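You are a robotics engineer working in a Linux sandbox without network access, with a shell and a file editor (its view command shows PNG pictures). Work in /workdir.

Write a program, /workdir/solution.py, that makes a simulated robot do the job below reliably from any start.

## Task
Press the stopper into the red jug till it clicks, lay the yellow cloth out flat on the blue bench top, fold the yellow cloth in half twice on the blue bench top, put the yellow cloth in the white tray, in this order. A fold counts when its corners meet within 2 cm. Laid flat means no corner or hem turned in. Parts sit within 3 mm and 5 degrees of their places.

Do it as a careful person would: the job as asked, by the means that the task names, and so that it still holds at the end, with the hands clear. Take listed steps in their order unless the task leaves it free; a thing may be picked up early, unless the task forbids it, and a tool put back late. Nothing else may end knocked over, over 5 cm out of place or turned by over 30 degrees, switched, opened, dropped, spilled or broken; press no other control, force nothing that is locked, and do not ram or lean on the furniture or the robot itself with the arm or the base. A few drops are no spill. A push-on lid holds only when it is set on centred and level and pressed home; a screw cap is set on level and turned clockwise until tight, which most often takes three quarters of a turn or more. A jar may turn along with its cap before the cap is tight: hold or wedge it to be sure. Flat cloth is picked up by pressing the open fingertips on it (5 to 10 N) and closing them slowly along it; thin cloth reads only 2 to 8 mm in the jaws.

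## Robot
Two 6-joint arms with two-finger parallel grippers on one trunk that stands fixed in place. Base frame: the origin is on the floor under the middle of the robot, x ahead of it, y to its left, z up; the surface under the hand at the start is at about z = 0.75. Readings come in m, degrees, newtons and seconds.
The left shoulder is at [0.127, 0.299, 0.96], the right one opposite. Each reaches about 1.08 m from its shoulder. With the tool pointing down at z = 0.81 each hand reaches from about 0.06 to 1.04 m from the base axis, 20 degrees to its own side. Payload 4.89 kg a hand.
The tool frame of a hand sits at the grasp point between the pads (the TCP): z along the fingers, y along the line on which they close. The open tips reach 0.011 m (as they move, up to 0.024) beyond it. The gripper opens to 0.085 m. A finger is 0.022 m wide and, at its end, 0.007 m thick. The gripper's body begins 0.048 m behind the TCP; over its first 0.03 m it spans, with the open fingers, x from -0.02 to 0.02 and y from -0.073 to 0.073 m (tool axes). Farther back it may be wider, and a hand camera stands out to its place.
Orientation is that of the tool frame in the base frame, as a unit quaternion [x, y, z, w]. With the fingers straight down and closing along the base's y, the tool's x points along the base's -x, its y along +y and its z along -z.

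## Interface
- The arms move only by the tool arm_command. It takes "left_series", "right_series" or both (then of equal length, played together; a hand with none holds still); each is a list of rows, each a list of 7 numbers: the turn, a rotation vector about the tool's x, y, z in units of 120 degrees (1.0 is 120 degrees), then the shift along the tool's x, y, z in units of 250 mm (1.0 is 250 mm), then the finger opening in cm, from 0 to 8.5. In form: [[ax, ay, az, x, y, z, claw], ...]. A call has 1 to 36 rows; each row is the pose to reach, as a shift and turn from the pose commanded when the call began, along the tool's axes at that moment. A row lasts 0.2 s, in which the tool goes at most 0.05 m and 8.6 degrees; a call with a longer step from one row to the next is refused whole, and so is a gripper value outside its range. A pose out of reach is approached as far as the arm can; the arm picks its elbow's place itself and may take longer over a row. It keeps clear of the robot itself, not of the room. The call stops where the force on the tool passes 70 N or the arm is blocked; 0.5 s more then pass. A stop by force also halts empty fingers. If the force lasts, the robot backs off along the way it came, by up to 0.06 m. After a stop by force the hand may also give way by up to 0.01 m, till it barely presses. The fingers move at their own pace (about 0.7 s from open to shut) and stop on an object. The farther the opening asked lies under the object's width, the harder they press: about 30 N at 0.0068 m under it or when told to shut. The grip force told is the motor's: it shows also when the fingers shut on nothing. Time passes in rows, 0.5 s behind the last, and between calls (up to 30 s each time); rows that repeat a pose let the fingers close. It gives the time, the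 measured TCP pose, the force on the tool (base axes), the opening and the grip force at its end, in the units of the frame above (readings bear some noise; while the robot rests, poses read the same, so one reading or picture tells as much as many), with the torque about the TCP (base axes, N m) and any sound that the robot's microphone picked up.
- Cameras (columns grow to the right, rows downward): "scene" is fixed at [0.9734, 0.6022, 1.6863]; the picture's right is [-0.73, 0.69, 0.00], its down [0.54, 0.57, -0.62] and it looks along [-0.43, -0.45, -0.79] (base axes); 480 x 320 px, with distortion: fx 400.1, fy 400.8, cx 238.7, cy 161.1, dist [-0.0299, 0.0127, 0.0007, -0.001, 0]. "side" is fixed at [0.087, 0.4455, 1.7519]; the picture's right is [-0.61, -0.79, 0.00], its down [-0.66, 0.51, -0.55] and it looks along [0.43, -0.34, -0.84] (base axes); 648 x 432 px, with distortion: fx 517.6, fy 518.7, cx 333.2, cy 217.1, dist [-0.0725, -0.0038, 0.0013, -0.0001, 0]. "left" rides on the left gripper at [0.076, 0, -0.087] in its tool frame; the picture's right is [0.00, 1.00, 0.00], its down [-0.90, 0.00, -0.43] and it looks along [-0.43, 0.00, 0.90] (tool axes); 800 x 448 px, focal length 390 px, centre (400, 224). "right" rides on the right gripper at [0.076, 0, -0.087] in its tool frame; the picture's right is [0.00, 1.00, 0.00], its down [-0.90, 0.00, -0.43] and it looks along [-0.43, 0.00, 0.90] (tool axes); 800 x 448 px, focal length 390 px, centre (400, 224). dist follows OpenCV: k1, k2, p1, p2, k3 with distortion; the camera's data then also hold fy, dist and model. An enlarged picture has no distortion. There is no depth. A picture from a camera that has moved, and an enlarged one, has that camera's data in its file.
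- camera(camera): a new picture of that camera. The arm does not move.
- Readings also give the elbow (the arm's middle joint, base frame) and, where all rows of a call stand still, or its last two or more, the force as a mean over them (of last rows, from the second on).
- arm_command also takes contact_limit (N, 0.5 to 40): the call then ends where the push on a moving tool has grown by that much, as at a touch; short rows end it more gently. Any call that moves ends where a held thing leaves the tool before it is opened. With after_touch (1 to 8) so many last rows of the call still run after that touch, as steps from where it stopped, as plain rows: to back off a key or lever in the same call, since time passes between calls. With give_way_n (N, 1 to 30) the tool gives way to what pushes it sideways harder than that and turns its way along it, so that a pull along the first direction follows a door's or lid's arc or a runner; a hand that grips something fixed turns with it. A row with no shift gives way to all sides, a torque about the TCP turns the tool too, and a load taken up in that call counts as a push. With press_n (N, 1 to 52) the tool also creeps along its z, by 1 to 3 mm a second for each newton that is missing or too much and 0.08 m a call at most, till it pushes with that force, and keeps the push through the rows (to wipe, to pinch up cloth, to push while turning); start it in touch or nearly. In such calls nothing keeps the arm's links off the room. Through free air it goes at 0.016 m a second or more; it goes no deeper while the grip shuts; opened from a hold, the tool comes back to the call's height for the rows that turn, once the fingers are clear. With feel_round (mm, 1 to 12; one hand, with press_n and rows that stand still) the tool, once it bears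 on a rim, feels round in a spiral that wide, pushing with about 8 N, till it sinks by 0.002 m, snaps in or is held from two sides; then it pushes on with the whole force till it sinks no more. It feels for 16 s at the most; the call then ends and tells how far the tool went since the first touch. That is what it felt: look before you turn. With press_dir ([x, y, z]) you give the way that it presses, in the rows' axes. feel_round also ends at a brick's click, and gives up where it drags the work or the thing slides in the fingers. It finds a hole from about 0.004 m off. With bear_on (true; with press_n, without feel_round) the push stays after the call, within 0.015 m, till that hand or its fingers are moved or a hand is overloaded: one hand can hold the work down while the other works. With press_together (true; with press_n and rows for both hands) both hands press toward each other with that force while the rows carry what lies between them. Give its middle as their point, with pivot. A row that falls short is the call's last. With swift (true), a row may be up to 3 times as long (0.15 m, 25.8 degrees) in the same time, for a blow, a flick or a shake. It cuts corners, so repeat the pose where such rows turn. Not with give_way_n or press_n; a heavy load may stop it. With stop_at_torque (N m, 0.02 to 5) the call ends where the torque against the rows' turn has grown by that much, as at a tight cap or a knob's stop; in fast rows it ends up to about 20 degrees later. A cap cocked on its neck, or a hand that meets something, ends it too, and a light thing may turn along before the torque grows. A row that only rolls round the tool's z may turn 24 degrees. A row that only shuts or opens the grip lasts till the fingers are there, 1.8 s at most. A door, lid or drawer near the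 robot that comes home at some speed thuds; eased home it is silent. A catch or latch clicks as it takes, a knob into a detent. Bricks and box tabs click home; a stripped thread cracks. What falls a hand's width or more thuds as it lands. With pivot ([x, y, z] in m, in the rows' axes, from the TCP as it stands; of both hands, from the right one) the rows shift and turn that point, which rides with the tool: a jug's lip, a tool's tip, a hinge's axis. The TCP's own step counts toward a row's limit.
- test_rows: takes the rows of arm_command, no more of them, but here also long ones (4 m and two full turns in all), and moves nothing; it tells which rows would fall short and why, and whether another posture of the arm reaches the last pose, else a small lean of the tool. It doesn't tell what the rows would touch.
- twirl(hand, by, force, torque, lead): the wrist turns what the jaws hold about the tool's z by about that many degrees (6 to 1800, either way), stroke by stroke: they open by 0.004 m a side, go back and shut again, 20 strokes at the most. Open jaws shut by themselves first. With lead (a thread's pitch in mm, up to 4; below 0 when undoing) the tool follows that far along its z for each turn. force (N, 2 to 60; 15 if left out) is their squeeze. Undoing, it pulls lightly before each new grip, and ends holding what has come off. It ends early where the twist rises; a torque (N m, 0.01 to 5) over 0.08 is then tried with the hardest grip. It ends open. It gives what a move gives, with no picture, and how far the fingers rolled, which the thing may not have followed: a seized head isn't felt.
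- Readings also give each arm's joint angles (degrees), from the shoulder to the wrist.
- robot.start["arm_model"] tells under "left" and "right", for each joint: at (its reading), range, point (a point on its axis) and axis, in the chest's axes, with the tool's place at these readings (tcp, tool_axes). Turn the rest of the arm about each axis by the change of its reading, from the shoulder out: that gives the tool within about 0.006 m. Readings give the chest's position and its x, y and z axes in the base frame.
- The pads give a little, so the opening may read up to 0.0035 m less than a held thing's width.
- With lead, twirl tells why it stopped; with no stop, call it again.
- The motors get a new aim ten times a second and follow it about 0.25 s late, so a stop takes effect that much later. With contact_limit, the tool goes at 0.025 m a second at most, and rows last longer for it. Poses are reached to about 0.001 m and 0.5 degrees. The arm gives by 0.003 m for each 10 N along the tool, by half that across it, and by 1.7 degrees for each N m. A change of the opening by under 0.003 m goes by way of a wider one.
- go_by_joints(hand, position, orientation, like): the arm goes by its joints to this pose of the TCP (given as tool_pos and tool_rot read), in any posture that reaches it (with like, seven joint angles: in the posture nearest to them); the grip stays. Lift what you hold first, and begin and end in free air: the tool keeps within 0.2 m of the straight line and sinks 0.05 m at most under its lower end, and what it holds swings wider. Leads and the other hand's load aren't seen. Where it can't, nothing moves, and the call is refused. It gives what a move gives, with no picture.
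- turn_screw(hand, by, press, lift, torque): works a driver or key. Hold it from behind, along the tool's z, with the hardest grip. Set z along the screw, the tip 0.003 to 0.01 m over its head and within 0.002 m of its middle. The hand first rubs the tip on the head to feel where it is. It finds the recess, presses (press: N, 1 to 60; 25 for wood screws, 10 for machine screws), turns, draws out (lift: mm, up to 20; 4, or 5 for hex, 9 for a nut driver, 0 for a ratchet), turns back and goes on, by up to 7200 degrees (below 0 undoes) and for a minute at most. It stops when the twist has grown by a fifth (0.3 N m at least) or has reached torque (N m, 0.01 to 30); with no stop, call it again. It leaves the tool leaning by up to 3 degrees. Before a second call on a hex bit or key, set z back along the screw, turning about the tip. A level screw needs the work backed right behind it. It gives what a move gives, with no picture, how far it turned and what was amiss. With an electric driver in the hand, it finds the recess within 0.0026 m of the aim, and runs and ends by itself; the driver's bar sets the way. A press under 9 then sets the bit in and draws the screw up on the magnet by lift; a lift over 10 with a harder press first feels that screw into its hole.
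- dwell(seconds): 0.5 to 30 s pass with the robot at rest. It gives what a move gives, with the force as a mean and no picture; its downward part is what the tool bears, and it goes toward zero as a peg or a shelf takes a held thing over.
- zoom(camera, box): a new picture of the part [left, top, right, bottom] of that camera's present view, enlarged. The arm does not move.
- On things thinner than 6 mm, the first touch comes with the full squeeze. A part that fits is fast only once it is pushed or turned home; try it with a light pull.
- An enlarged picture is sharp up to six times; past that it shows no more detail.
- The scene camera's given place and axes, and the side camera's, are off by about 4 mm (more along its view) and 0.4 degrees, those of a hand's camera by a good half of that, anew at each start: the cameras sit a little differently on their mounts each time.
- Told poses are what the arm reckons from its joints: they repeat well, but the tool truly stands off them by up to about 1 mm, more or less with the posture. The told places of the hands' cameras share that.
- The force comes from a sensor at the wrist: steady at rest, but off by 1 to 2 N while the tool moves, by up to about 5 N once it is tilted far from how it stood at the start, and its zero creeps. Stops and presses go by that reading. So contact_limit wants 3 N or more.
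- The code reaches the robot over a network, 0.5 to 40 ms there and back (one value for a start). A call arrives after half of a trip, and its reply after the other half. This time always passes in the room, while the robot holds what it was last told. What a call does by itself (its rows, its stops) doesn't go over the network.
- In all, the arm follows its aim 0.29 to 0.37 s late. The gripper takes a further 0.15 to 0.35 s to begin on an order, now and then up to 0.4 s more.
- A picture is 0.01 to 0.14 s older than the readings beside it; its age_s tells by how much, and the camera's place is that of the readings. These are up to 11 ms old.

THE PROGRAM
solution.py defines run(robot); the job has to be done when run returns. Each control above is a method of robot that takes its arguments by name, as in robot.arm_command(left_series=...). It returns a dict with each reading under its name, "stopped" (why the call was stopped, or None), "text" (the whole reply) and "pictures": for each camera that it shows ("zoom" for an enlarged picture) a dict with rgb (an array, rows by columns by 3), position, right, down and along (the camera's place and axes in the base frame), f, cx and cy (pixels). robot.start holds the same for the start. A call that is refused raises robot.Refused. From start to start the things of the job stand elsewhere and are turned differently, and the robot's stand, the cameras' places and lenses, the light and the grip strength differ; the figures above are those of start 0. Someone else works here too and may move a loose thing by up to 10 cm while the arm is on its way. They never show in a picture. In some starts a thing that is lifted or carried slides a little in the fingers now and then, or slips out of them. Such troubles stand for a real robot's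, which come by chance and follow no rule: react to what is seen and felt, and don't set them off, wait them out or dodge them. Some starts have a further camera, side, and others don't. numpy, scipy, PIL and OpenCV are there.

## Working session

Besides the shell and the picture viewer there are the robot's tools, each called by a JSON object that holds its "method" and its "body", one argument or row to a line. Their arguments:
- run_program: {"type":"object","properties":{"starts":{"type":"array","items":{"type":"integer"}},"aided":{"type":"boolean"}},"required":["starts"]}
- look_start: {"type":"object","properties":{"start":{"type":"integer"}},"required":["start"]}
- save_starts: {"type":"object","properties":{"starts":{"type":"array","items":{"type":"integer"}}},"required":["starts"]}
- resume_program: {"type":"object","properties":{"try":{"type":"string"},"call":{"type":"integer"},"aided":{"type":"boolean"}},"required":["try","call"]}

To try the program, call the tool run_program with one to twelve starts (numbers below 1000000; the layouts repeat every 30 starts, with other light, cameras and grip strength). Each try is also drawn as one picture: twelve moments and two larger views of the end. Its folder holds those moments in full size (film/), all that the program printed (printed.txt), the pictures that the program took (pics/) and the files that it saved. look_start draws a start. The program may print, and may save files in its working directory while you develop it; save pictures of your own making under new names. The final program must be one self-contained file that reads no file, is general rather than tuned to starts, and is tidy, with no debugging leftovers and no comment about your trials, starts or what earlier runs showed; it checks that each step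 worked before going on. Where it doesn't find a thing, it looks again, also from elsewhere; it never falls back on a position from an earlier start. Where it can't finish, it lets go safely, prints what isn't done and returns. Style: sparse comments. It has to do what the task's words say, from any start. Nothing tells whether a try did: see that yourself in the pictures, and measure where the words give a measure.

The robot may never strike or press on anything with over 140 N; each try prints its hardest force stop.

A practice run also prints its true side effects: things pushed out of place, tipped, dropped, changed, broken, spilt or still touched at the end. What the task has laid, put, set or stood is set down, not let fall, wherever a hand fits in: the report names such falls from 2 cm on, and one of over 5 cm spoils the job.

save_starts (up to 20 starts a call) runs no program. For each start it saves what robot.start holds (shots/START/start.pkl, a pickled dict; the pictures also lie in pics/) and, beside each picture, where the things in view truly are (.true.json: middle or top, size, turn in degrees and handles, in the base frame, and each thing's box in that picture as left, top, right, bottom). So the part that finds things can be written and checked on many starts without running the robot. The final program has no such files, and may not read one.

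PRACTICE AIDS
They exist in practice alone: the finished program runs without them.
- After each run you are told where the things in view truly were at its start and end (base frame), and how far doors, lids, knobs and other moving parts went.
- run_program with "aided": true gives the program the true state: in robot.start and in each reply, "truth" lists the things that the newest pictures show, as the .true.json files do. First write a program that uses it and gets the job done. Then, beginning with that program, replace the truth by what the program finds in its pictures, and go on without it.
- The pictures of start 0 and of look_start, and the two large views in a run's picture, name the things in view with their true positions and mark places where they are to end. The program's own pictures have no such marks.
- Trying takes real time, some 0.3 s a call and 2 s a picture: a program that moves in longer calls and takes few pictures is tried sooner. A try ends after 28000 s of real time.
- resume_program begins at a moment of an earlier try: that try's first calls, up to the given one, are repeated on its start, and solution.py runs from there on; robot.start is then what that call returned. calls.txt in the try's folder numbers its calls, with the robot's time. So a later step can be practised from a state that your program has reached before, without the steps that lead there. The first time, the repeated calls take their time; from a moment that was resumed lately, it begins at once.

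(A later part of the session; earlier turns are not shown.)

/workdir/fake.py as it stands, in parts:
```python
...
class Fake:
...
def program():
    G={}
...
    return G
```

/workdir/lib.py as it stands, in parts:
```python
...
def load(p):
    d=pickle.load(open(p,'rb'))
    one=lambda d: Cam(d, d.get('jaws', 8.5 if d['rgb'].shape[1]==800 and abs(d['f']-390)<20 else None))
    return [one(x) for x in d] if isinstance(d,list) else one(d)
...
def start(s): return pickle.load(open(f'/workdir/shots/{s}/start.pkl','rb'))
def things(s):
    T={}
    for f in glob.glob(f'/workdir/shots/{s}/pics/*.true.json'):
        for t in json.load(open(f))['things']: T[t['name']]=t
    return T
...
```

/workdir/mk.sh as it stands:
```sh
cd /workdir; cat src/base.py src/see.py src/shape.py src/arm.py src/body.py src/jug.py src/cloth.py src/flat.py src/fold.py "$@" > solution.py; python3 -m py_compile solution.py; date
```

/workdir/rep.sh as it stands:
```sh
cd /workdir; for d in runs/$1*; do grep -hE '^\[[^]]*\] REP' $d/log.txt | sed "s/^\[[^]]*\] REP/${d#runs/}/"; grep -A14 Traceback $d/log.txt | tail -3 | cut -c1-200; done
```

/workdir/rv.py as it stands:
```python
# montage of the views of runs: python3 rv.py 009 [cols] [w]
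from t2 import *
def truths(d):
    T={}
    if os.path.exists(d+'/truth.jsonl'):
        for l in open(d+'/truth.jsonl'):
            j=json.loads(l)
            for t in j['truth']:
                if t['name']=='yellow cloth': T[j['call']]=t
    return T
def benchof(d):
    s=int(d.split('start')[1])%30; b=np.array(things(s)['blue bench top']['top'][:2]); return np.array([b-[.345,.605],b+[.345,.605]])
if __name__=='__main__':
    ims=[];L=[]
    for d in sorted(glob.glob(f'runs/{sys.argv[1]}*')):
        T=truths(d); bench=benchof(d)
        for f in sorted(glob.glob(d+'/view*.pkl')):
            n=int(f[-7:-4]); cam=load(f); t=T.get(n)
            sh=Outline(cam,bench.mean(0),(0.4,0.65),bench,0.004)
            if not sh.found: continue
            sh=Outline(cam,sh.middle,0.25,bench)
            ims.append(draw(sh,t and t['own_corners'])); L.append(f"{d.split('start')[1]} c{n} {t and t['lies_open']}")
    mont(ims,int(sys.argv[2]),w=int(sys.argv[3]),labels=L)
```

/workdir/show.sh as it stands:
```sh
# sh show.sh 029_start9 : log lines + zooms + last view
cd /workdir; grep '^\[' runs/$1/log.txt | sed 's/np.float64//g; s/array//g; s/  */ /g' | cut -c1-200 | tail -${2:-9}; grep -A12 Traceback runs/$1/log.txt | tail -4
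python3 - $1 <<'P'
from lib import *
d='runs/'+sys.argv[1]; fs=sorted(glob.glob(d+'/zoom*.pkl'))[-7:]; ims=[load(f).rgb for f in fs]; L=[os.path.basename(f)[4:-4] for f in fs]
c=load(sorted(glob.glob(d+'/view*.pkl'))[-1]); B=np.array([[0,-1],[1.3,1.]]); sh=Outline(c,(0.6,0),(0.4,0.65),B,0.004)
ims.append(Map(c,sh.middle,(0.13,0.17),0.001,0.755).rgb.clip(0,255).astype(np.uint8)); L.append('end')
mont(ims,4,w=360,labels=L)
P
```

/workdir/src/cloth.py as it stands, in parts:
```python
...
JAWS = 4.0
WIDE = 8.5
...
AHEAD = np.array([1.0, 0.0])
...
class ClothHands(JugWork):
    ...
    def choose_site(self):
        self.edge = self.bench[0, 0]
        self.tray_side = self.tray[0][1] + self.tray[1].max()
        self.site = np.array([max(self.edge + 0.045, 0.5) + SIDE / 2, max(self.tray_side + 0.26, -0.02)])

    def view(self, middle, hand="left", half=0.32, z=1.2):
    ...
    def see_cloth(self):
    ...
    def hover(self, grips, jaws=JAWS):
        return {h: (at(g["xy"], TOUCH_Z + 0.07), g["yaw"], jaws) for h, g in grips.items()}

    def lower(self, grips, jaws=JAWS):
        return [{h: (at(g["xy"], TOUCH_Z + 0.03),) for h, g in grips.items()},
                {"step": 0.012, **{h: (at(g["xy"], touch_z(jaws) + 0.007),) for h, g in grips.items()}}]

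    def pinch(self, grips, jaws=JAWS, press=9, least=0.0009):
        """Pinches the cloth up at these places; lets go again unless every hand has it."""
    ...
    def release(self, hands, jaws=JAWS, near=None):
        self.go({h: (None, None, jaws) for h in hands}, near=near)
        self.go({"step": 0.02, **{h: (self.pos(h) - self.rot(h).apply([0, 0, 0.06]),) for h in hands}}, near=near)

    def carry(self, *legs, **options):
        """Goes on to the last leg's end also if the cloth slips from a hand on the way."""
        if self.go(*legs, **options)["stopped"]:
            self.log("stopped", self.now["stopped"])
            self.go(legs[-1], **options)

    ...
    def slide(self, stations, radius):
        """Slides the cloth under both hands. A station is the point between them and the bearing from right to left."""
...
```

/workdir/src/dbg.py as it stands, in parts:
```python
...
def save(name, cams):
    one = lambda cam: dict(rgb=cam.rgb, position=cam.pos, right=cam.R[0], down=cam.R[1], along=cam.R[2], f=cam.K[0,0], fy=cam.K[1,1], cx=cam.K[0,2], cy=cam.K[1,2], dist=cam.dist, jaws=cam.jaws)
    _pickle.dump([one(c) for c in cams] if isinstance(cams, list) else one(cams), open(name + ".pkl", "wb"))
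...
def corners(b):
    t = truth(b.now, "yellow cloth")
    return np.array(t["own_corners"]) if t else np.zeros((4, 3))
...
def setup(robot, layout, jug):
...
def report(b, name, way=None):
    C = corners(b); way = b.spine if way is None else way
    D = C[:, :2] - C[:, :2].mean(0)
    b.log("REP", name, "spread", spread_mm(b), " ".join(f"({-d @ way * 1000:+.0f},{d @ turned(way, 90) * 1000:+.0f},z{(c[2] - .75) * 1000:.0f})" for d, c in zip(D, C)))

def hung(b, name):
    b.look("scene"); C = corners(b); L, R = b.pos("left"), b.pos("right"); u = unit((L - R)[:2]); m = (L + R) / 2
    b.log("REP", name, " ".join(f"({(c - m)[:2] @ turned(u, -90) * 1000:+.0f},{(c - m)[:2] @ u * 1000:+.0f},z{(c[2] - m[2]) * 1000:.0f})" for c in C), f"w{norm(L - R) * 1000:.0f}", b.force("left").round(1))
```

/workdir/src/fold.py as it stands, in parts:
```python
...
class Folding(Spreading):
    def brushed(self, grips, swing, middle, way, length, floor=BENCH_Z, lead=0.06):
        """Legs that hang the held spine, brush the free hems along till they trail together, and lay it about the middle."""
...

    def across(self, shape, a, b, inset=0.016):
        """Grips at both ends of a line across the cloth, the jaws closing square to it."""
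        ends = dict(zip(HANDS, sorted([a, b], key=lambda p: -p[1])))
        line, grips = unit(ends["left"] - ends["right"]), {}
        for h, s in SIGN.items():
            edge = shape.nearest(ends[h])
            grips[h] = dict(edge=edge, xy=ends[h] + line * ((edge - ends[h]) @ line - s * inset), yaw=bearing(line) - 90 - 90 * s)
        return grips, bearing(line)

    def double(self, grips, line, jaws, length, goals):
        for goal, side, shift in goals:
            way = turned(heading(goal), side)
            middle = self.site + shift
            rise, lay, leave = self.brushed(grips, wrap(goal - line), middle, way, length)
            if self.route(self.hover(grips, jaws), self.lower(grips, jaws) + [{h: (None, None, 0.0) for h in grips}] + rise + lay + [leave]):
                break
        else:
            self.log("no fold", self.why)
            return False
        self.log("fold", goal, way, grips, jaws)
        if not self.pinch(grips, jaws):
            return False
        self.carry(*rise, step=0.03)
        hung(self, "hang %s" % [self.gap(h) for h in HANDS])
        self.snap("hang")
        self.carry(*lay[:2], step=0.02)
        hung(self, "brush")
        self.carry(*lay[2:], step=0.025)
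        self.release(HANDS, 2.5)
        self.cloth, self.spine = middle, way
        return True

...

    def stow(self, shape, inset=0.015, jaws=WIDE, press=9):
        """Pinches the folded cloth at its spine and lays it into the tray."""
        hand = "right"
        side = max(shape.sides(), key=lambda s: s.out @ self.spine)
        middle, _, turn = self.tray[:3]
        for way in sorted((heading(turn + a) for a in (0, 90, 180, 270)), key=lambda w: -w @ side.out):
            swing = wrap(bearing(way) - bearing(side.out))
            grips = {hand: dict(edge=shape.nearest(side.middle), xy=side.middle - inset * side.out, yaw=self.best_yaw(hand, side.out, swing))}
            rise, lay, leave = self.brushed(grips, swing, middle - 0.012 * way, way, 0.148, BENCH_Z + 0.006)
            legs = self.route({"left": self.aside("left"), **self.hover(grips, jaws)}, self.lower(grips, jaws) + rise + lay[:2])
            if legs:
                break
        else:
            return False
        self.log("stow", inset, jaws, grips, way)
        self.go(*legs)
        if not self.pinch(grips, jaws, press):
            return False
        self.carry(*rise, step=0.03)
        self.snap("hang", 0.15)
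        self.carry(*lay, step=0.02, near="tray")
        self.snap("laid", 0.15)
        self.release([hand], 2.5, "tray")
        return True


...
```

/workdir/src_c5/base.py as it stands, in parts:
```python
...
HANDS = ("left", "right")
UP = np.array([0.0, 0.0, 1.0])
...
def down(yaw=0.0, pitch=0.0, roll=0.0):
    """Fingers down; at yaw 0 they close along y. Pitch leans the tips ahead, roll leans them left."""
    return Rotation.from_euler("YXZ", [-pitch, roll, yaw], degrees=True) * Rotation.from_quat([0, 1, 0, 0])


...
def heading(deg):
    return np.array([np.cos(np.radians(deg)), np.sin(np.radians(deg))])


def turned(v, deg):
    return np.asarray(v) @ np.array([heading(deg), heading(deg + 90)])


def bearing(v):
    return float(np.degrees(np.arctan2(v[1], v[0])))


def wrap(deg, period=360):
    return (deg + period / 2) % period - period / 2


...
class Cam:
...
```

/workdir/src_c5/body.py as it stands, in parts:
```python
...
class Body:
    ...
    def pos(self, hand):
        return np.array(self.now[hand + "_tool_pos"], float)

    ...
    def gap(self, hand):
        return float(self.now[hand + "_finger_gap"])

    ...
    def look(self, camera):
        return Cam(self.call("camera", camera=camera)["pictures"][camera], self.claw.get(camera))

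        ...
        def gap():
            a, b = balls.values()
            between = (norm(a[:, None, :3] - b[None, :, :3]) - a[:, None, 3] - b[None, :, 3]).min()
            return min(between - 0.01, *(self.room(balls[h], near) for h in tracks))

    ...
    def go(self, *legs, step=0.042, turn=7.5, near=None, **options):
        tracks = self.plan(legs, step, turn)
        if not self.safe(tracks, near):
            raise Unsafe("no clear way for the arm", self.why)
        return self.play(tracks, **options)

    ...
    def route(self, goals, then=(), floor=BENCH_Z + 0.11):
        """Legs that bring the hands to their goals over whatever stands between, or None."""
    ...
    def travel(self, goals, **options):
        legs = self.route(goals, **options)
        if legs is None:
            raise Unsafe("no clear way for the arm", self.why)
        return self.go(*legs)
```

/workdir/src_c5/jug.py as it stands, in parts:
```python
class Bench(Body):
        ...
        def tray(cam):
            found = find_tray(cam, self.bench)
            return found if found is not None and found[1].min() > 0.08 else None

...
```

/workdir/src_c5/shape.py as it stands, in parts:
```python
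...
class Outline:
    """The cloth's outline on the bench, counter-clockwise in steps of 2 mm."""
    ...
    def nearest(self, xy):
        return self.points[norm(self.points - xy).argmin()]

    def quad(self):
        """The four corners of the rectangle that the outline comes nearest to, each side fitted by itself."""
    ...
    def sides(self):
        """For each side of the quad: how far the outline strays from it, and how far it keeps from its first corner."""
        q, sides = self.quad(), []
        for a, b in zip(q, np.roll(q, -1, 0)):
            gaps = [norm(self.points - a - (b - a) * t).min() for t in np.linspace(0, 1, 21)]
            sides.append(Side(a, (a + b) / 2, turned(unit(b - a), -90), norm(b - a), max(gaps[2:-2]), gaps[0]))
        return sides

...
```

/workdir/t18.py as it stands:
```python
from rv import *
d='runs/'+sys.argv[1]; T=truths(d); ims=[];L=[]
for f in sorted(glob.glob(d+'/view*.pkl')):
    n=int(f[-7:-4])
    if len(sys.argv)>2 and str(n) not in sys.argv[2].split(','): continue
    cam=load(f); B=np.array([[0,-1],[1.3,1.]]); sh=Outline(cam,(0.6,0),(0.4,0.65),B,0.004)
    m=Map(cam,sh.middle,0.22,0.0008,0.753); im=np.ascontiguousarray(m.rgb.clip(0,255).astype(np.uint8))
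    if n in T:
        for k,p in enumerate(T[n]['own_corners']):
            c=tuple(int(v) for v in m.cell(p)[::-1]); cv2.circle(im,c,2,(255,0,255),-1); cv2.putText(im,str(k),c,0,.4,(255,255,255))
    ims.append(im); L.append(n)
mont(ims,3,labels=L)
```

```bash
cd /workdir; cat fake.py; cat t3.py | head -50; python3 - <<'P'
from lib import *
print([(s,)+tuple(np.round(things(s)['blue bench top']['top'][:2],2).tolist()) for s in range(30)])
print(start(0)['arm_model']['left']['range'], start(0)['arm_model']['right']['range'])
P
```

```text
# kinematic stand-in for the robot with a flat renderer: checks motion code offline
import lib
from lib import *
class Fake:
    class Refused(Exception): pass
    def __init__(s, n):
        s.start=start(n); s.st={k:v for k,v in s.start.items() if k not in('pictures','arm_model')}; s.arms={h:Arm(s.start,h) for h in HANDS}; s.q={h:s.arms[h].at.copy() for h in HANDS}
        s.T=things(n); s.st['stopped']=None; s.st['left_gripper_force']=s.st['right_gripper_force']=20; s.st['text']=''
        b=np.array(s.T['blue bench top']['top'][:2]); s.bench=np.array([b-[.345,.605],b+[.345,.605]]); s.tray=b+[-.13,-.32]
        s.cloth=np.array(s.T['yellow cloth']['corners'])[:,:2]
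    def camera(s, camera):
        h=camera if camera in HANDS else 'left'
        R=Rotation.from_quat(s.st[h+'_tool_rot']); p=np.array(s.st[h+'_tool_pos'])
        pic=dict(position=p+R.apply([.076,0,-.087]),right=R.apply([0,1,0]),down=R.apply(unit([-.9,0,-.43])),along=R.apply(unit([-.43,0,.9])),f=390,cx=400,cy=224,rgb=np.full((448,800,3),60,np.uint8))
        cam=Cam(pic); px=np.dstack(np.meshgrid(np.arange(800),np.arange(448))).astype(float)
        xy=cam.on_plane(px,0.75)[...,:2]; im=pic['rgb']
        im[inside(xy,s.bench)]=(35,65,130)
        im[inside(cam.on_plane(px,0.782)[...,:2],np.array([s.tray-.115,s.tray+.115]))]=200
        m=np.zeros((2000,2000),np.uint8); cv2.fillPoly(m,[np.int32((s.cloth+[0,1])[:,::-1]*1000)],1)
        c=np.clip(((xy+[0,1])*1000).astype(int),0,1999); im[m[c[...,0],c[...,1]]>0]=(170,140,15)
        return dict(s.st,pictures={camera:pic})
    def arm_command(s, **a):
        for h in HANDS:
            rows=a.get(h+'_series')
            if not rows: continue
            assert len(rows)<=36
            p0=np.array(s.st[h+'_tool_pos']); r0=Rotation.from_quat(s.st[h+'_tool_rot']); pp,rr=p0,r0
            if a.get('contact_limit'): rows=rows[:max(1,len(rows)//2)]
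            for row in rows:
                p=p0+r0.apply(np.array(row[3:6])*0.25); r=r0*Rotation.from_rotvec(np.array(row[:3])*120,degrees=True)
                k=3 if a.get('swift') else 1
                assert norm(p-pp)<=0.05*k and np.degrees((rr.inv()*r).magnitude())<=8.6*k,(norm(p-pp),np.degrees((rr.inv()*r).magnitude()))
                pp,rr=p,r; q=s.arms[h].solve(p,r,s.q[h]); assert q is not None; s.q[h]=q
            s.st[h+'_tool_pos']=p.tolist(); s.st[h+'_tool_rot']=r.as_quat().tolist(); s.st[h+'_finger_gap']=max(row[6]/100,0.002)
            j=np.zeros(7); j[s.arms[h].keep]=np.degrees(s.q[h]); s.st[h+'_joint angles']=j.tolist()
        s.st['time']+=0.2*len(a.get('left_series') or a.get('right_series'))+0.5
        return dict(s.st,pictures={})
def program():
    G={}
    for f in 'base see shape arm body jug cloth flat fold'.split(): exec(compile(open(f'/workdir/src/{f}.py').read(),f+'.py','exec'),G)
    G['save']=lambda *a:None; G['Body'].log=lambda *a:None; G['Body'].ncall=0; G['Body'].snap=lambda *a:None
    return G
from fake import *
import traceback
G=program(); rng=np.random.default_rng(0)
LOG=[]
G['Body'].log=lambda s,*a: LOG.append(a) if a[0] in('fold','no fold') else None
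for n in eval(sys.argv[1]):
    r=Fake(n); b=G['Job'](r); LOG.clear(); out={}
    try:
        b.overview(); b.jug=np.array([b.bench[0, 0] + 0.065, b.bench[1, 1] - 0.07]); b.handle=None
        b.choose_site()
        out['trail']=b.trail(b.see_cloth())
        sq=np.array([[-1,-1],[1,-1],[1,1],[-1,1]])*0.1675
        def put(c,a,sc=1): r.cloth=c+turned(sq*sc,a); b.cloth=c; return b.see_cloth()
        out['spread']=b.spread(put(b.site,rng.uniform(-90,90),[0.8,1]),0.1)
        out['smooth']=[b.smooth(put(b.site+[0.02*w,0],5),np.array([-w,0])) for w in (1,-1)]
        g=np.array([max(b.edge+0.21,0.6),b.site[1]])
        out['swivel']=[b.swivel(put(b.site,0),t,g) for t in (90,-90)]
        o=[]
        for a in (0,38,-38):
            sh=put(b.site,a); o.append(b.comb(sh,min(sh.sides(),key=lambda s:s.out[0])))
        out['comb']=o; o=[]
        for k in range(4):
            sh=put(np.array([b.edge+0.24,b.site[1]]),0); S=sh.sides(); o.append(b.sweep(sh,S[k].start,unit(S[k].out+S[k-1].out)))
        out['sweep']=o
        out['f1']=[b.fold(put(b.site,3),False,g) for g in ((25,),(90,),(0,),(180,))]
        out['f2']=[b.fold(put(b.site,a,[1,.49]),True) for a in (25,91,89,80,100)]
        print(n,{k:np.array(v,int).tolist() for k,v in out.items()},round(r.st['time']))
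    except Exception as e: print(n,out,repr(e).replace('np.float64',''),[f.name+str(f.lineno) for f in traceback.extract_tb(e.__traceback__)][1:])
[(0, 0.72, 0.03), (1, 0.68, 0.03), (2, 0.68, -0.07), (3, 0.82, -0.07), (4, 0.82, -0.07), (5, 0.82, -0.07), (6, 0.88, -0.07), (7, 0.72, -0.02), (8, 0.88, 0.03), (9, 0.68, -0.02), (10, 0.68, -0.12), (11, 0.72, -0.02), (12, 0.78, 0.03), (13, 0.78, -0.02), (14, 0.78, -0.07), (15, 0.68, -0.07), (16, 0.72, -0.02), (17, 0.82, -0.07), (18, 0.82, 0.03), (19, 0.68, -0.07), (20, 0.82, 0.03), (21, 0.78, -0.02), (22, 0.72, -0.02), (23, 0.82, -0.02), (24, 0.88, -0.12), (25, 0.68, -0.02), (26, 0.68, 0.03), (27, 0.68, 0.03), (28, 0.82, 0.03), (29, 0.72, 0.03)]
[[-170.0, 170.0], [-95.0, 112.0], [0.0, 0.0], [2.0, 164.0], [-66.0, 273.0], [-170.0, 170.0], [-175.0, 175.0]] [[-170.0, 170.0], [-95.0, 112.0], [0.0, 0.0], [2.0, 164.0], [-66.0, 273.0], [-170.0, 170.0], [-175.0, 175.0]]
```

```bash
cd /workdir; cat > t20.py <<'E'
from fake import *
G=program()
sq=np.array([[-1,-1],[1,-1],[1,1],[-1,1]])*0.1675
for n in eval(sys.argv[1]):
    r=Fake(n); b=G['Job'](r); b.bench=r.bench; b.tray=(r.tray,np.array([.115,.115]),0.,True); b.jug=np.array([b.bench[0, 0] + 0.065, b.bench[1, 1] - 0.07]); b.choose_site()
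    def put(c,a,sc=1): r.cloth=c+turned(sq*sc,a); b.cloth=c; return b.see_cloth()
    def ok(grips,line,goal,side,jaws,length,shift):
        way=turned(heading(goal),side); rise,lay,leave=b.brushed(grips,wrap(goal-line),b.site+shift,way,length)
        if b.route(b.hover(grips,jaws),b.lower(grips,jaws)+[{h:(None,None,0.) for h in grips}]+rise+lay+[leave]): return 'Y'
        return b.why[0][0]+(b.why[1][0] if b.why[0]=='reach' else '')
    sh=put(b.site,2); S=sh.sides(); k=min((0,1),key=lambda k:abs(S[k].out[0])); grips,line=b.across(sh,S[k].middle,S[k+2].middle)
    print(n,b.site,'f1',' '.join(f"{g}:"+'/'.join(ok(grips,line,g,s,4,.172,0) for s in (90,-90)) for g in (30,45,60,90,120,135,150)))
    o=[]
    for a in (0,30,45,135,150):
        sh=put(b.site,a,[1,.49]); S=sh.sides(); k=min((0,1),key=lambda k:-S[k].length); grips,line=b.across(sh,S[k].middle,S[k+2].middle)
        o.append(f"{a}:"+'/'.join(ok(grips,line,90,s,8.5,.158,np.array([-.06,0])) for s in (90,-90)))
    print('    f2',*o)
E
OMP_NUM_THREADS=1 python3 t20.py 1,10,12,24,8
```

```text
1 [0.667 0.085] f1 30:rl/rl 45:Y/rl 60:Y/rl 90:Y/rr 120:rr/rr 135:rr/rr 150:rr/rr
    f2 0:Y/g 30:Y/g 45:Y/g 135:Y/g 150:Y/g
10 [ 0.667 -0.02 ] f1 30:rl/rl 45:rl/rl 60:rl/rl 90:Y/rl 120:Y/rr 135:rr/rr 150:rr/rr
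    f2 0:Y/Y 30:Y/Y 45:Y/Y 135:Y/Y 150:Y/Y
12 [0.667 0.085] f1 30:rl/rl 45:Y/rl 60:Y/rl 90:Y/rr 120:rr/rr 135:rr/rr 150:rr/rr
    f2 0:Y/g 30:Y/g 45:Y/g 135:Y/g 150:Y/g
24 [ 0.743 -0.02 ] f1 30:rl/rl 45:rl/rl 60:rl/rl 90:Y/rl 120:rr/rr 135:rr/rr 150:rr/rr
    f2 0:Y/g 30:Y/g 45:Y/g 135:Y/g 150:Y/g
8 [0.743 0.085] f1 30:rl/rl 45:rl/rl 60:rl/rl 90:rr/rr 120:rr/rr 135:rr/rr 150:rr/rr
    f2 0:Y/g 30:Y/g 45:Y/g 135:Y/g 150:Y/g
```

```bash
cd /workdir; python3 - <<'P'
s=open('src/fold.py').read()
a=s.index("    def double("); b=s.index("    def stow(")
s=s[:a]+'''    def double(self, grips, line, jaws, length):
        way = -AHEAD
        for middle in (np.array([max(self.edge + 0.125, 0.58), self.site[1]]) + [x, y] for x in (0, -0.02) for y in (0, -0.04, 0.04)):
            rise, lay, leave = self.brushed(grips, wrap(90 - line), middle, way, length)
            if self.route(self.hover(grips, jaws), self.lower(grips, jaws) + [{h: (None, None, 0.0) for h in grips}] + rise + lay + [leave]):
                break
        else:
            self.log("no fold", self.why)
            return False
        self.log("fold", middle, grips, jaws)
        if not self.pinch(grips, jaws):
            return False
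        self.carry(*rise, step=0.03)
        hung(self, "hang %s" % [self.gap(h) for h in HANDS])
        self.snap("hang")
        self.carry(*lay[:2], step=0.02)
        hung(self, "brush")
        self.carry(*lay[2:], step=0.025)
        self.release(HANDS, 2.5)
        self.cloth, self.spine = middle, way
        return True

    def fold(self, shape, second):
        """Pinches both ends of the middle line, lifts till the halves hang together and lays them down."""
        sides = shape.sides()
        k = min((0, 1), key=lambda k: -sides[k].length if second else abs(sides[k].out[0]))
        grips, line = self.across(shape, sides[k].middle, sides[k + 2].middle)
        return self.double(grips, line, WIDE if second else JAWS, 0.158 if second else 0.172)

    def turn_strip(self, shape, sense):
        """Turns the once folded cloth till its length points away from the robot."""
        side = max(shape.sides(), key=lambda s: s.length)
        line = wrap(bearing(side.out), 180) + 90 - 20 * sense
        goal = np.array([max(self.edge + 0.2, 0.6), self.site[1]])
        if self.slide([(shape.quad().mean(0), line), (goal, 90 + 52 * sense)], 0.12):
            self.cloth, self.spine = goal, turned(self.spine, 72 * sense)
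            return True
        return False

    def refold(self, shape):
        spine = max(shape.sides(), key=lambda s: s.out @ self.spine)
        along = turned(spine.out, 90) * spine.length / 2
        grips, line = self.across(shape, spine.middle - 0.015 * spine.out + along, spine.middle - 0.015 * spine.out - along)
        return self.double(grips, line, WIDE, 0.15)

'''+s[b:]
open('src/fold.py','w').write(s)
P
cat > t20.py <<'E'
from fake import *
import traceback
G=program(); G['hung']=lambda *a:None
sq=np.array([[-1,-1],[1,-1],[1,1],[-1,1]])*0.1675
for n in eval(sys.argv[1]):
    r=Fake(n); b=G['Job'](r); b.bench=r.bench; b.tray=(r.tray,np.array([.115,.115]),0.,True); b.jug=np.array([b.bench[0, 0] + 0.065, b.bench[1, 1] - 0.07]); b.choose_site()
    def put(c,a,sc=1): r.cloth=c+turned(sq*sc,a); b.cloth=c; return b.see_cloth()
    o=[]
    def t(name,f):
        try: v=f(); o.append(f"{name}:{'Y' if v else str(b.why).replace('array','').replace(' ','')[:70]}")
        except Exception as e: o.append(f"{name}:EXC{str(e).replace('np.float64','')[:200]} {[f.name+str(f.lineno) for f in traceback.extract_tb(e.__traceback__)][2:]}")
    for a in (2,35): t('f1',lambda:b.fold(put(b.site,a),False))
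    c=b.cloth
    for s in (1,-1):
        t('turn',lambda:b.turn_strip(put(c,90,[1,.49]),s))
        t('f2',lambda:b.fold(put(b.cloth,90+72*s,[1,.49]),True))
    t('re',lambda:b.refold(put(c,0,.49)))
    t('stow',lambda:b.stow(put(c,0,.49)))
    print(n,b.site,*o)
E
OMP_NUM_THREADS=1 python3 t20.py 1,10,12,24,8
```

```text
1 [0.667 0.085] f1:Y f1:Y turn:Y f2:Y turn:Y f2:Y re:Y stow:Y
10 [ 0.667 -0.02 ] f1:Y f1:Y turn:Y f2:Y turn:Y f2:Y re:Y stow:Y
12 [0.667 0.085] f1:Y f1:Y turn:Y f2:Y turn:Y f2:Y re:Y stow:Y
24 [ 0.743 -0.02 ] f1:Y f1:Y turn:Y f2:Y turn:Y f2:Y re:Y stow:Y
8 [0.743 0.085] f1:Y f1:Y turn:Y f2:Y turn:Y f2:Y re:Y stow:Y
```

```bash
cd /workdir; cat > src/e4.py <<'E'

@guarded
def run(robot):
    b = setup(robot, 9, (0.396, 0.518))
    b.fold(b.see_cloth(), False)
    shape = b.see_cloth(); report(b, "fold1")
    b.turn_strip(shape, 1)
    shape = b.see_cloth(); report(b, "turned")
    b.fold(shape, True)
    shape = b.see_cloth(); report(b, "fold2")
    b.refold(shape)
    shape = b.see_cloth(); report(b, "refold")
    b.stow(shape)
    shape = b.view(b.tray[0], "right", 0.2, 1.15); report(b, "tray")
E
sh mk.sh src/dbg.py src/e4.py
```

```text
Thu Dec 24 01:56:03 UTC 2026
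```

{"method": "resume_program", "body": {
  "try": "028_start9",
  "call": 145,
  "aided": true
}}

```text
start 9: the program ran to its end; ended at 453 s after 84 calls; force stops 0; side effects: none; picture: runs/035_start9/film.png
truly, at the start (base frame, m): small red jug middle [0.456, 0.155, 0.842], turned -58.0 degrees; small black stopper middle [0.515, 0.283, 0.77], turned 6.0 degrees; yellow cloth middle [0.713, 0.253, 0.769], its own corners [[0.621, 0.269, 0.775], [0.671, 0.15, 0.77], [0.719, 0.153, 0.751], [0.721, 0.376, 0.751]], 27% lying open; blue bench top top [0.675, -0.02, 0.75], turned -90.0 degrees; tray top [0.545, -0.34, 0.754], turned -90.0 degrees; white tray middle [0.545, -0.34, 0.766], turned -90.0 degrees
truly, at the end (base frame, m): small red jug middle [0.39, 0.528, 0.842], turned -58.0 degrees; small black stopper middle [0.396, 0.518, 0.931], turned 4.0 degrees; yellow cloth middle [0.535, -0.338, 0.761], its own corners [[0.589, -0.244, 0.757], [0.607, -0.256, 0.763], [0.61, -0.257, 0.755], [0.584, -0.268, 0.755]], 24% lying open; blue bench top top [0.675, -0.02, 0.75], turned -90.0 degrees; tray top [0.545, -0.34, 0.754], turned -90.0 degrees; white tray middle [0.545, -0.34, 0.766], turned -90.0 degrees
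```

```bash
cd /workdir; sh rep.sh 035; grep -h 'pinched\|no fold\|\] fold' runs/035*/log.txt | cut -c1-70; sh show.sh 035_start9 0
```

```text
035_start9 hang [0.002, 0.0024] (+18,-165,z-173) (+15,-157,z-169) (+2,+168,z-175) (+16,+162,z-170) w295 [ 0.2  0.7 -1.2]
035_start9 brush (+57,-168,z-150) (+52,-161,z-150) (+53,+168,z-150) (+60,+161,z-150) w295 [ 0.5  0.  -0.4]
035_start9 fold1 spread 337 (+3,+169,z1) (-1,+162,z1) (-0,-168,z1) (-1,-163,z7)
035_start9 turned spread 337 (+2,+169,z1) (-2,+163,z1) (+0,-168,z1) (-0,-163,z6)
035_start9 hang [0.0032, 0.0024] (+17,+83,z-155) (+13,+73,z-153) (-12,+66,z-173) (-28,+71,z-154) w133 [ 0.5  0.1 -0.9]
035_start9 brush (+51,+85,z-137) (+45,+80,z-136) (+47,+74,z-137) (+21,+80,z-137) w135 [ 0.4  0.2 -0.7]
035_start9 fold2 spread 20 (+2,-5,z4) (-1,-1,z3) (+9,+6,z1) (-10,+1,z1)
035_start9 hang [0.0076, 0.0036] (+15,+65,z-139) (+13,+60,z-138) (-6,+63,z-142) (-16,+69,z-126) w135 [ 0.8 -0.6 -1.5]
035_start9 brush (+40,+65,z-129) (+37,+60,z-129) (+33,+63,z-129) (-1,+70,z-128) w136 [ 0.5 -0.9 -1.3]
035_start9 refold spread 19 (+3,+1,z5) (+4,+4,z5) (+5,+1,z2) (-13,-5,z1)
035_start9 tray spread 28 (-9,-12,z7) (+9,-0,z13) (+12,+1,z5) (-14,+12,z5)
[292.4 7s c6] fold [0.58  0.035] {'left': {'edge': array([0.5665, 0.20
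[305.6 30s c11] pinched [(0.002, 15.0), (0.0024, 10.7)] []
[340.5 105s c29] fold [0.58  0.035] {'left': {'edge': array([0.6265, 0
[360.4 159s c37] pinched [(0.0032, 9.6), (0.0024, 37.3)] []
[376.2 226s c48] fold [0.58  0.035] {'left': {'edge': array([0.5047, 0
[395.7 304s c56] pinched [(0.0076, 23.8), (0.0036, 36.4)] []
[435.7 471s c75] pinched [(0.0064, 16.9)] []
```

```bash
cd /workdir; cp v/a.jpg v/b.jpg; ls runs/035_start9/view*; python3 t18.py 035_start9 $(ls runs/035_start9/view* | sed 's/.*view0*//; s/.pkl//' | tail -3 | tr '\n' ',')
```

```text
runs/035_start9/view004.pkl
runs/035_start9/view006.pkl
runs/035_start9/view022.pkl
runs/035_start9/view029.pkl
runs/035_start9/view048.pkl
runs/035_start9/view067.pkl
runs/035_start9/view084.pkl
```

View /workdir/v/b.jpg

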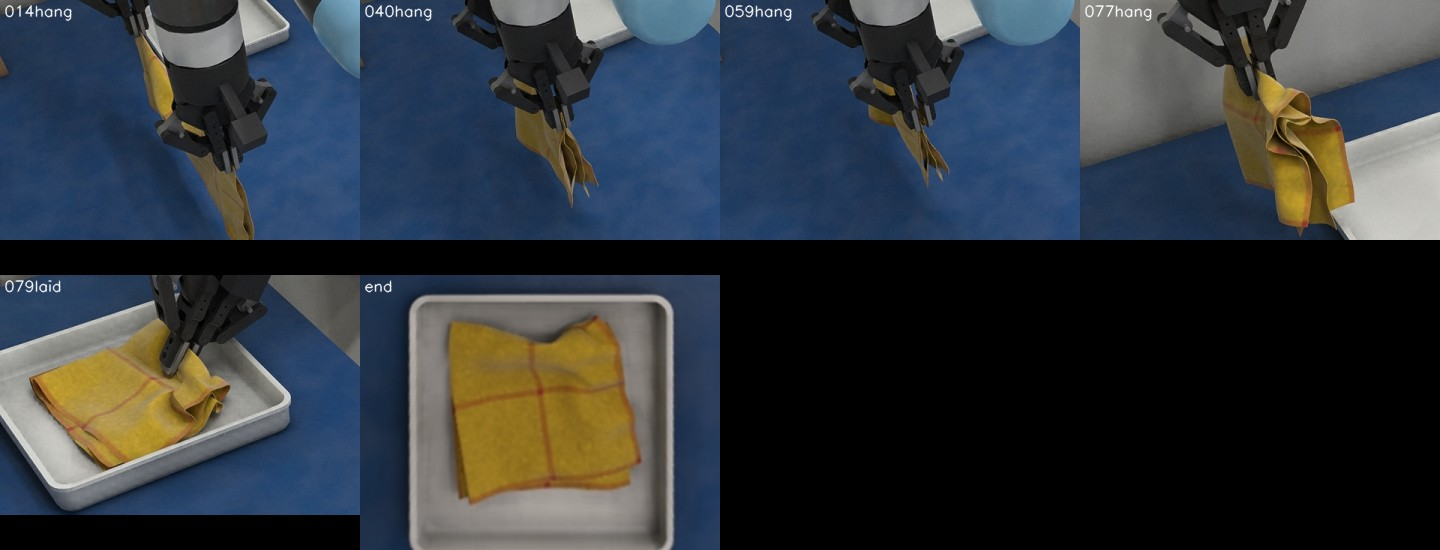

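View /workdir/v/a.jpg

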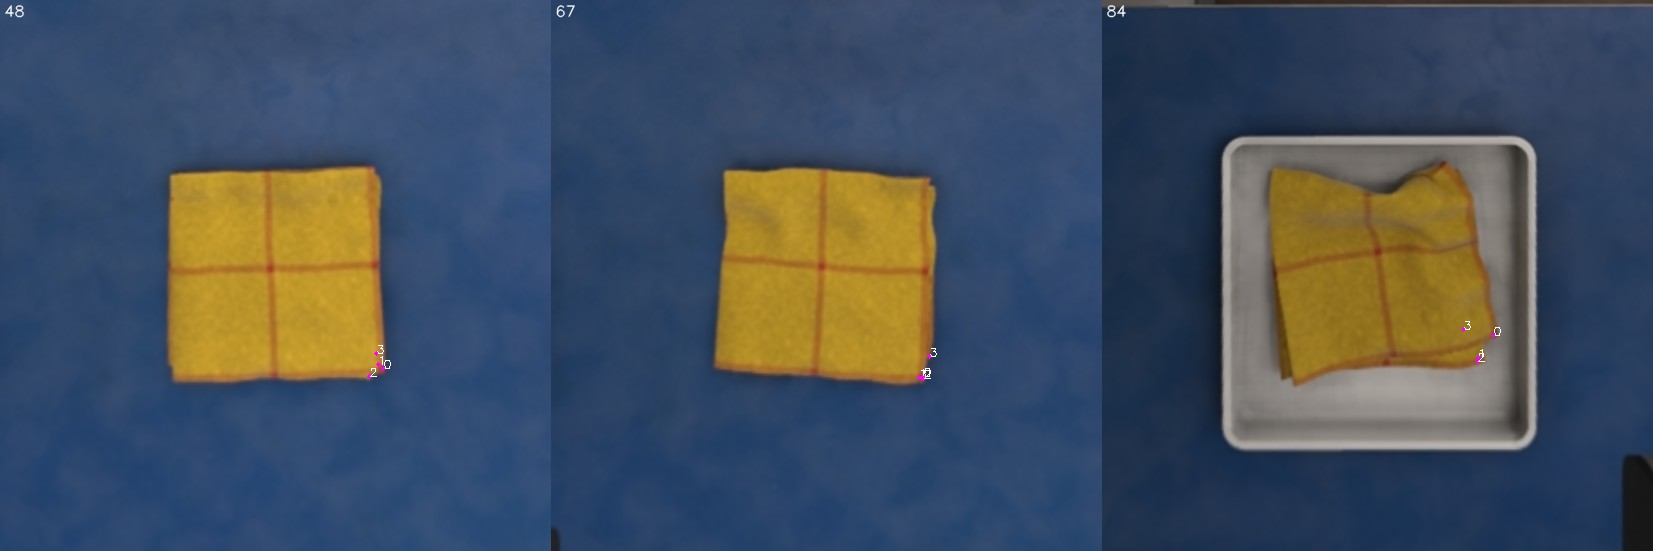

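```bash
cd /workdir; python3 - <<'P'
s=open('src/fold.py').read()
s=s.replace("def across(self, shape, a, b, inset=0.016):","def across(self, shape, a, b, inset=0.016, skew=0.0):").replace("yaw=bearing(line) - 90 - 90 * s)","yaw=bearing(line) - 90 - 90 * s + skew)")
s=s.replace("def fold(self, shape, second):","def fold(self, shape, second, skew=0.0):").replace("sides[k].middle, sides[k + 2].middle)","sides[k].middle, sides[k + 2].middle, skew=skew)")
s=s.replace("def stow(self, shape, inset=0.015, jaws=WIDE, press=9):","def stow(self, shape, inset=0.015, jaws=WIDE, press=9, lateral=0.0):")
s=s.replace("grips = {hand: dict(edge=shape.nearest(side.middle), xy=side.middle - inset * side.out,","spot = side.middle + lateral * turned(side.out, -90)\n            grips = {hand: dict(edge=shape.nearest(spot), xy=spot - inset * side.out,")
s=s.replace("middle - 0.012 * way, way, 0.148","middle - 0.012 * way + lateral * turned(way, -90), way, 0.148")
s=s.replace('''        self.snap("hang")\n''','')
open('src/fold.py','w').write(s)
P
cat > src/e4.py <<'E'

@guarded
def run(robot):
    b = setup(robot, 9, (0.396, 0.518))
    b.fold(b.see_cloth(), False, -10)
    shape = b.see_cloth(); report(b, "fold1")
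    b.turn_strip(shape, 1)
    shape = b.see_cloth(); report(b, "turned")
    b.fold(shape, True)
    shape = b.see_cloth(); report(b, "fold2")
    b.stow(shape, lateral=0.03)
    shape = b.view(b.tray[0], "right", 0.2, 1.15); report(b, "tray")
E
sh mk.sh src/dbg.py src/e4.py
```

```text
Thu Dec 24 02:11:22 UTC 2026
```

{"method": "resume_program", "body": {
  "try": "028_start9",
  "call": 145,
  "aided": true
}}

```text
start 9: the program ran to its end; ended at 415 s after 63 calls; force stops 0; side effects: none; picture: runs/036_start9/film.png
truly, at the start (base frame, m): small red jug middle [0.456, 0.155, 0.842], turned -58.0 degrees; small black stopper middle [0.515, 0.283, 0.77], turned 6.0 degrees; yellow cloth middle [0.713, 0.253, 0.769], its own corners [[0.621, 0.269, 0.775], [0.671, 0.15, 0.77], [0.719, 0.153, 0.751], [0.721, 0.376, 0.751]], 27% lying open; blue bench top top [0.675, -0.02, 0.75], turned -90.0 degrees; tray top [0.545, -0.34, 0.754], turned -90.0 degrees; white tray middle [0.545, -0.34, 0.766], turned -90.0 degrees
truly, at the end (base frame, m): small red jug middle [0.39, 0.528, 0.842], turned -58.0 degrees; small black stopper middle [0.396, 0.518, 0.931], turned 4.0 degrees; yellow cloth middle [0.536, -0.332, 0.764], its own corners [[0.595, -0.25, 0.757], [0.597, -0.255, 0.757], [0.616, -0.253, 0.755], [0.604, -0.274, 0.755]], 24% lying open; blue bench top top [0.675, -0.02, 0.75], turned -90.0 degrees; tray top [0.545, -0.34, 0.754], turned -90.0 degrees; white tray middle [0.545, -0.34, 0.766], turned -90.0 degrees
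```

```bash
cd /workdir; sh rep.sh 036; grep -h 'pinched\|no fold\|\] fold\|\] stow' runs/036*/log.txt | cut -c1-60; sh show.sh 036_start9 0
```

```text
036_start9 hang [0.0024, 0.002] (+20,-163,z-171) (+15,-159,z-168) (-3,+166,z-175) (+15,+163,z-172) w295 [ 0.1  0.  -1.1]
036_start9 brush (+59,-165,z-150) (+51,-162,z-150) (+48,+167,z-150) (+59,+162,z-150) w295 [ 0.4 -0.2 -0.7]
036_start9 fold1 spread 336 (+4,+168,z1) (-1,+164,z1) (-3,-168,z1) (-1,-163,z6)
036_start9 turned spread 337 (+3,+168,z1) (-1,+164,z1) (-2,-169,z1) (+0,-164,z5)
036_start9 hang [0.0032, 0.0024] (+11,+81,z-156) (+10,+68,z-155) (-10,+62,z-175) (-24,+72,z-157) w134 [ 0.2  0.  -1.6]
036_start9 brush (+53,+83,z-137) (+47,+77,z-135) (+50,+68,z-137) (+27,+79,z-137) w135 [ 0.1  0.2 -1.2]
036_start9 fold2 spread 22 (+0,-5,z3) (-3,-1,z2) (+11,+9,z1) (-8,-2,z1)
036_start9 tray spread 26 (-8,-8,z7) (-6,-3,z7) (+13,-5,z5) (+1,+16,z5)
[292.4 8s c6] fold [0.58  0.035] {'left': {'edge': array([0.
[305.9 39s c11] pinched [(0.0024, 5.8), (0.0024, 9.6)] []
[340.8 144s c28] fold [0.58  0.035] {'left': {'edge': array(
[361.4 208s c36] pinched [(0.0032, 8.9), (0.0024, 37.3)] []
[377.5 267s c46] stow 0.015 8.5 {'right': {'edge': array([0.
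[397.7 322s c54] pinched [(0.0076, 27.8)] []
```

View /workdir/v/a.jpg

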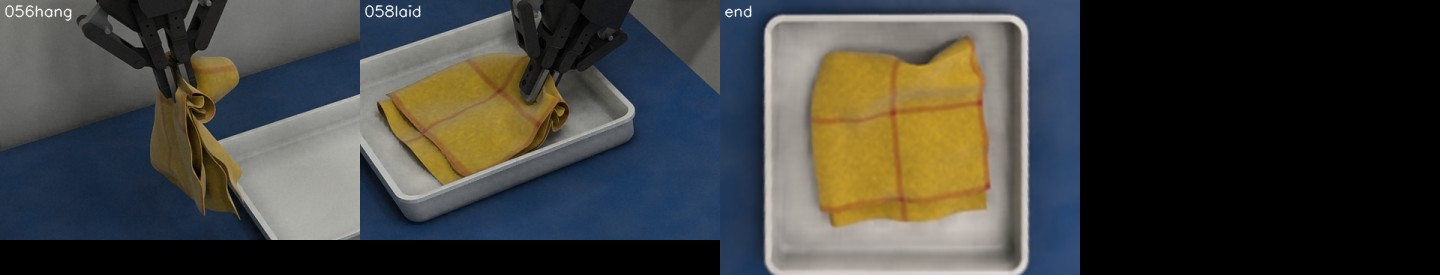

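```bash
cd /workdir; sed -n 171,175p runs/036_start9/calls.txt; cat > src/e4.py <<'E'

VARIANT = dict(inset=0.005, shift=0.0, jaws=8.5)
@guarded
def run(robot):
    b = setup(robot, 9, (0.396, 0.518)); V = VARIANT
    b.cloth = np.array([0.6, 0.035])
    shape = Outline([Cam(p, 8.5) for p in _pickle.load(open("/workdir/runs/036_start9/view028.pkl", "rb"))], b.cloth, 0.3, b.bench)
    sides = shape.sides(); k = min((0, 1), key=lambda k: -sides[k].length)
    grips, line = b.across(shape, sides[k].middle, sides[k + 2].middle)
    grips["left"]["xy"] += heading(line) * (0.016 - V["inset"]) + heading(line + 90) * V["shift"]
    grips["left"]["yaw"] += V.get("skew", 0)
    b.double(grips, line, V["jaws"], 0.158)
    shape = b.see_cloth(); report(b, f"fold2 {V}")
E
sh mk.sh src/dbg.py src/e4.py; ls runs/036_start9/view*
```

```text
171 335.5 s arm_command
172 340.8 s arm_command
173 340.8 s camera
174 345.3 s arm_command
175 345.3 s camera
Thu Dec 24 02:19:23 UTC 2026
runs/036_start9/view004.pkl
runs/036_start9/view006.pkl
runs/036_start9/view021.pkl
runs/036_start9/view028.pkl
runs/036_start9/view046.pkl
runs/036_start9/view063.pkl
```

{"method": "resume_program", "body": {
  "try": "036_start9",
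  "call": 173,
  "aided": true
}}

```text
start 9: the program ran to its end; ended at 376 s after 18 calls; force stops 0; side effects: none; picture: runs/037_start9/film.png
truly, at the start (base frame, m): small red jug middle [0.456, 0.155, 0.842], turned -58.0 degrees; small black stopper middle [0.515, 0.283, 0.77], turned 6.0 degrees; yellow cloth middle [0.713, 0.253, 0.769], its own corners [[0.621, 0.269, 0.775], [0.671, 0.15, 0.77], [0.719, 0.153, 0.751], [0.721, 0.376, 0.751]], 27% lying open; blue bench top top [0.675, -0.02, 0.75], turned -90.0 degrees; tray top [0.545, -0.34, 0.754], turned -90.0 degrees; white tray middle [0.545, -0.34, 0.766], turned -90.0 degrees
truly, at the end (base frame, m): small red jug middle [0.39, 0.528, 0.842], turned -58.0 degrees; small black stopper middle [0.396, 0.518, 0.931], turned 4.0 degrees; yellow cloth middle [0.576, 0.032, 0.754], its own corners [[0.653, 0.115, 0.753], [0.65, 0.112, 0.752], [0.665, 0.1, 0.751], [0.643, 0.112, 0.751]], 26% lying open; blue bench top top [0.675, -0.02, 0.75], turned -90.0 degrees; tray top [0.545, -0.34, 0.754], turned -90.0 degrees; white tray middle [0.545, -0.34, 0.766], turned -90.0 degrees
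```

```bash
cd /workdir; sh rep.sh 037; sed -i 's/^VARIANT.*/VARIANT = dict(inset=0.016, shift=0.008, jaws=8.5)/' src/e4.py; sh mk.sh src/dbg.py src/e4.py
```

```text
037_start9 hang [0.0028, 0.0032] (+20,+77,z-156) (+17,+67,z-153) (-7,+59,z-176) (-23,+67,z-156) w147 [ 0.2 -0.4 -1.1]
037_start9 brush (+58,+79,z-137) (+51,+74,z-136) (+52,+66,z-137) (+26,+74,z-137) w145 [-0.1  0.  -1.1]
037_start9 fold2 {'inset': 0.005, 'shift': 0.0, 'jaws': 8.5} spread 25 (+0,-5,z3) (-3,-2,z2) (+12,+10,z1) (-10,-2,z1)
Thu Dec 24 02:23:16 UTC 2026
```

{"method": "resume_program", "body": {
  "try": "036_start9",
  "call": 173,
  "aided": true
}}

```text
start 9: the program ran to its end; ended at 376 s after 18 calls; force stops 0; side effects: none; picture: runs/038_start9/film.png
truly, at the start (base frame, m): small red jug middle [0.456, 0.155, 0.842], turned -58.0 degrees; small black stopper middle [0.515, 0.283, 0.77], turned 6.0 degrees; yellow cloth middle [0.713, 0.253, 0.769], its own corners [[0.621, 0.269, 0.775], [0.671, 0.15, 0.77], [0.719, 0.153, 0.751], [0.721, 0.376, 0.751]], 27% lying open; blue bench top top [0.675, -0.02, 0.75], turned -90.0 degrees; tray top [0.545, -0.34, 0.754], turned -90.0 degrees; white tray middle [0.545, -0.34, 0.766], turned -90.0 degrees
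truly, at the end (base frame, m): small red jug middle [0.39, 0.528, 0.842], turned -58.0 degrees; small black stopper middle [0.396, 0.518, 0.931], turned 4.0 degrees; yellow cloth middle [0.57, 0.042, 0.755], its own corners [[0.647, 0.128, 0.752], [0.646, 0.121, 0.751], [0.644, 0.119, 0.751], [0.619, 0.13, 0.751]], 26% lying open; blue bench top top [0.675, -0.02, 0.75], turned -90.0 degrees; tray top [0.545, -0.34, 0.754], turned -90.0 degrees; white tray middle [0.545, -0.34, 0.766], turned -90.0 degrees
```

```bash
cd /workdir; sh rep.sh 038; sed -i 's/^VARIANT.*/VARIANT = dict(inset=0.016, shift=0.0, jaws=6.2)/' src/e4.py; sh mk.sh src/dbg.py src/e4.py
```

```text
038_start9 hang [0.0036, 0.0032] (+17,+82,z-155) (+15,+70,z-155) (-4,+74,z-158) (-23,+84,z-137) w134 [ 0.1  0.1 -1.2]
038_start9 brush (+48,+86,z-136) (+47,+77,z-137) (+43,+75,z-137) (+6,+85,z-137) w135 [ 0.1 -0.1 -1.5]
038_start9 fold2 {'inset': 0.016, 'shift': 0.008, 'jaws': 8.5} spread 28 (+8,-4,z2) (+7,+4,z1) (+5,+6,z1) (-20,-6,z1)
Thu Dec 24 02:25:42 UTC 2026
```

{"method": "resume_program", "body": {
  "try": "036_start9",
  "call": 173,
  "aided": true
}}

```text
start 9: the program ran to its end; ended at 371 s after 18 calls; force stops 0; side effects: none; picture: runs/039_start9/film.png
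truly, at the start (base frame, m): small red jug middle [0.456, 0.155, 0.842], turned -58.0 degrees; small black stopper middle [0.515, 0.283, 0.77], turned 6.0 degrees; yellow cloth middle [0.713, 0.253, 0.769], its own corners [[0.621, 0.269, 0.775], [0.671, 0.15, 0.77], [0.719, 0.153, 0.751], [0.721, 0.376, 0.751]], 27% lying open; blue bench top top [0.675, -0.02, 0.75], turned -90.0 degrees; tray top [0.545, -0.34, 0.754], turned -90.0 degrees; white tray middle [0.545, -0.34, 0.766], turned -90.0 degrees
truly, at the end (base frame, m): small red jug middle [0.39, 0.528, 0.842], turned -58.0 degrees; small black stopper middle [0.396, 0.518, 0.931], turned 4.0 degrees; yellow cloth middle [0.579, 0.036, 0.756], its own corners [[0.65, 0.121, 0.752], [0.669, 0.097, 0.757], [0.667, 0.108, 0.751], [0.645, 0.119, 0.751]], 26% lying open; blue bench top top [0.675, -0.02, 0.75], turned -90.0 degrees; tray top [0.545, -0.34, 0.754], turned -90.0 degrees; white tray middle [0.545, -0.34, 0.766], turned -90.0 degrees
```

```bash
cd /workdir; sh rep.sh 039
```

```text
039_start9 hang [0.0032, 0.0032] (+1,+83,z-156) (+7,+58,z-170) (-14,+73,z-176) (-28,+82,z-154) w137 [ 0.5 -0.7 -1. ]
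039_start9 brush (+53,+87,z-137) (+65,+56,z-137) (+49,+73,z-135) (+19,+83,z-137) w136 [ 0.9 -0.4 -1.4]
039_start9 fold2 {'inset': 0.016, 'shift': 0.0, 'jaws': 6.2} spread 33 (-8,-10,z2) (+11,+14,z7) (+9,+3,z1) (-13,-8,z1)
```

```bash
cd /workdir; cat > src/e4.py <<'E'

@guarded
def run(robot):
    b = setup(robot, 9, (0.396, 0.518))
    b.cloth = np.array([0.6, 0.035])
    shape = Outline([Cam(p, 8.5) for p in _pickle.load(open("/workdir/runs/036_start9/view028.pkl", "rb"))], b.cloth, 0.3, b.bench)
    sides = shape.sides(); k = min((0, 1), key=lambda k: -sides[k].length)
    grips, line = b.across(shape, sides[k].middle, sides[k + 2].middle)
    u, o = heading(line + 90), grips["left"]["xy"].copy()
    trace = []
    def rec(name):
        trace.append(f"{name}:" + ",".join(f"{abs((c[:2] - o) @ u) * 1000:.0f}" for c in corners(b)) + f"/{b.gap('left') * 1000:.0f}")
    def flush(name):
        b.log("REP", name, *trace); trace.clear()
    both = lambda c, n=2: {"rows": n, "ease": True, **{h: (None, None, c) for h in HANDS}}
    b.travel(b.hover(grips, 8.5)); save("hoverL", b.look("left")); save("hoverR", b.look("right"))
    for name, shift, press in (("base", 0, 9), ("s4", 0.004, 9), ("p18", 0.002, 18), ("p4", 0.002, 4)):
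        grips["left"]["xy"] = o + u * shift
        b.go(*b.lower(grips, 8.5)); b.go({"rows": 4, **{h: () for h in HANDS}}, press_n=press); rec("0")
        for c in (6.4, 4.2, 2.1, 1.0, 0.0):
            b.go(both(c), press_n=press); rec(c)
        for c in (2.5, 5.5, 8.5):
            b.go(both(c), press_n=press)
        rec("open")
        b.go({h: (b.pos(h) + 0.03 * UP,) for h in HANDS}, step=0.015); rec("up"); flush(name)
    b.see_cloth()
E
sh mk.sh src/dbg.py src/e4.py
```

```text
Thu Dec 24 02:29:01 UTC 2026
```

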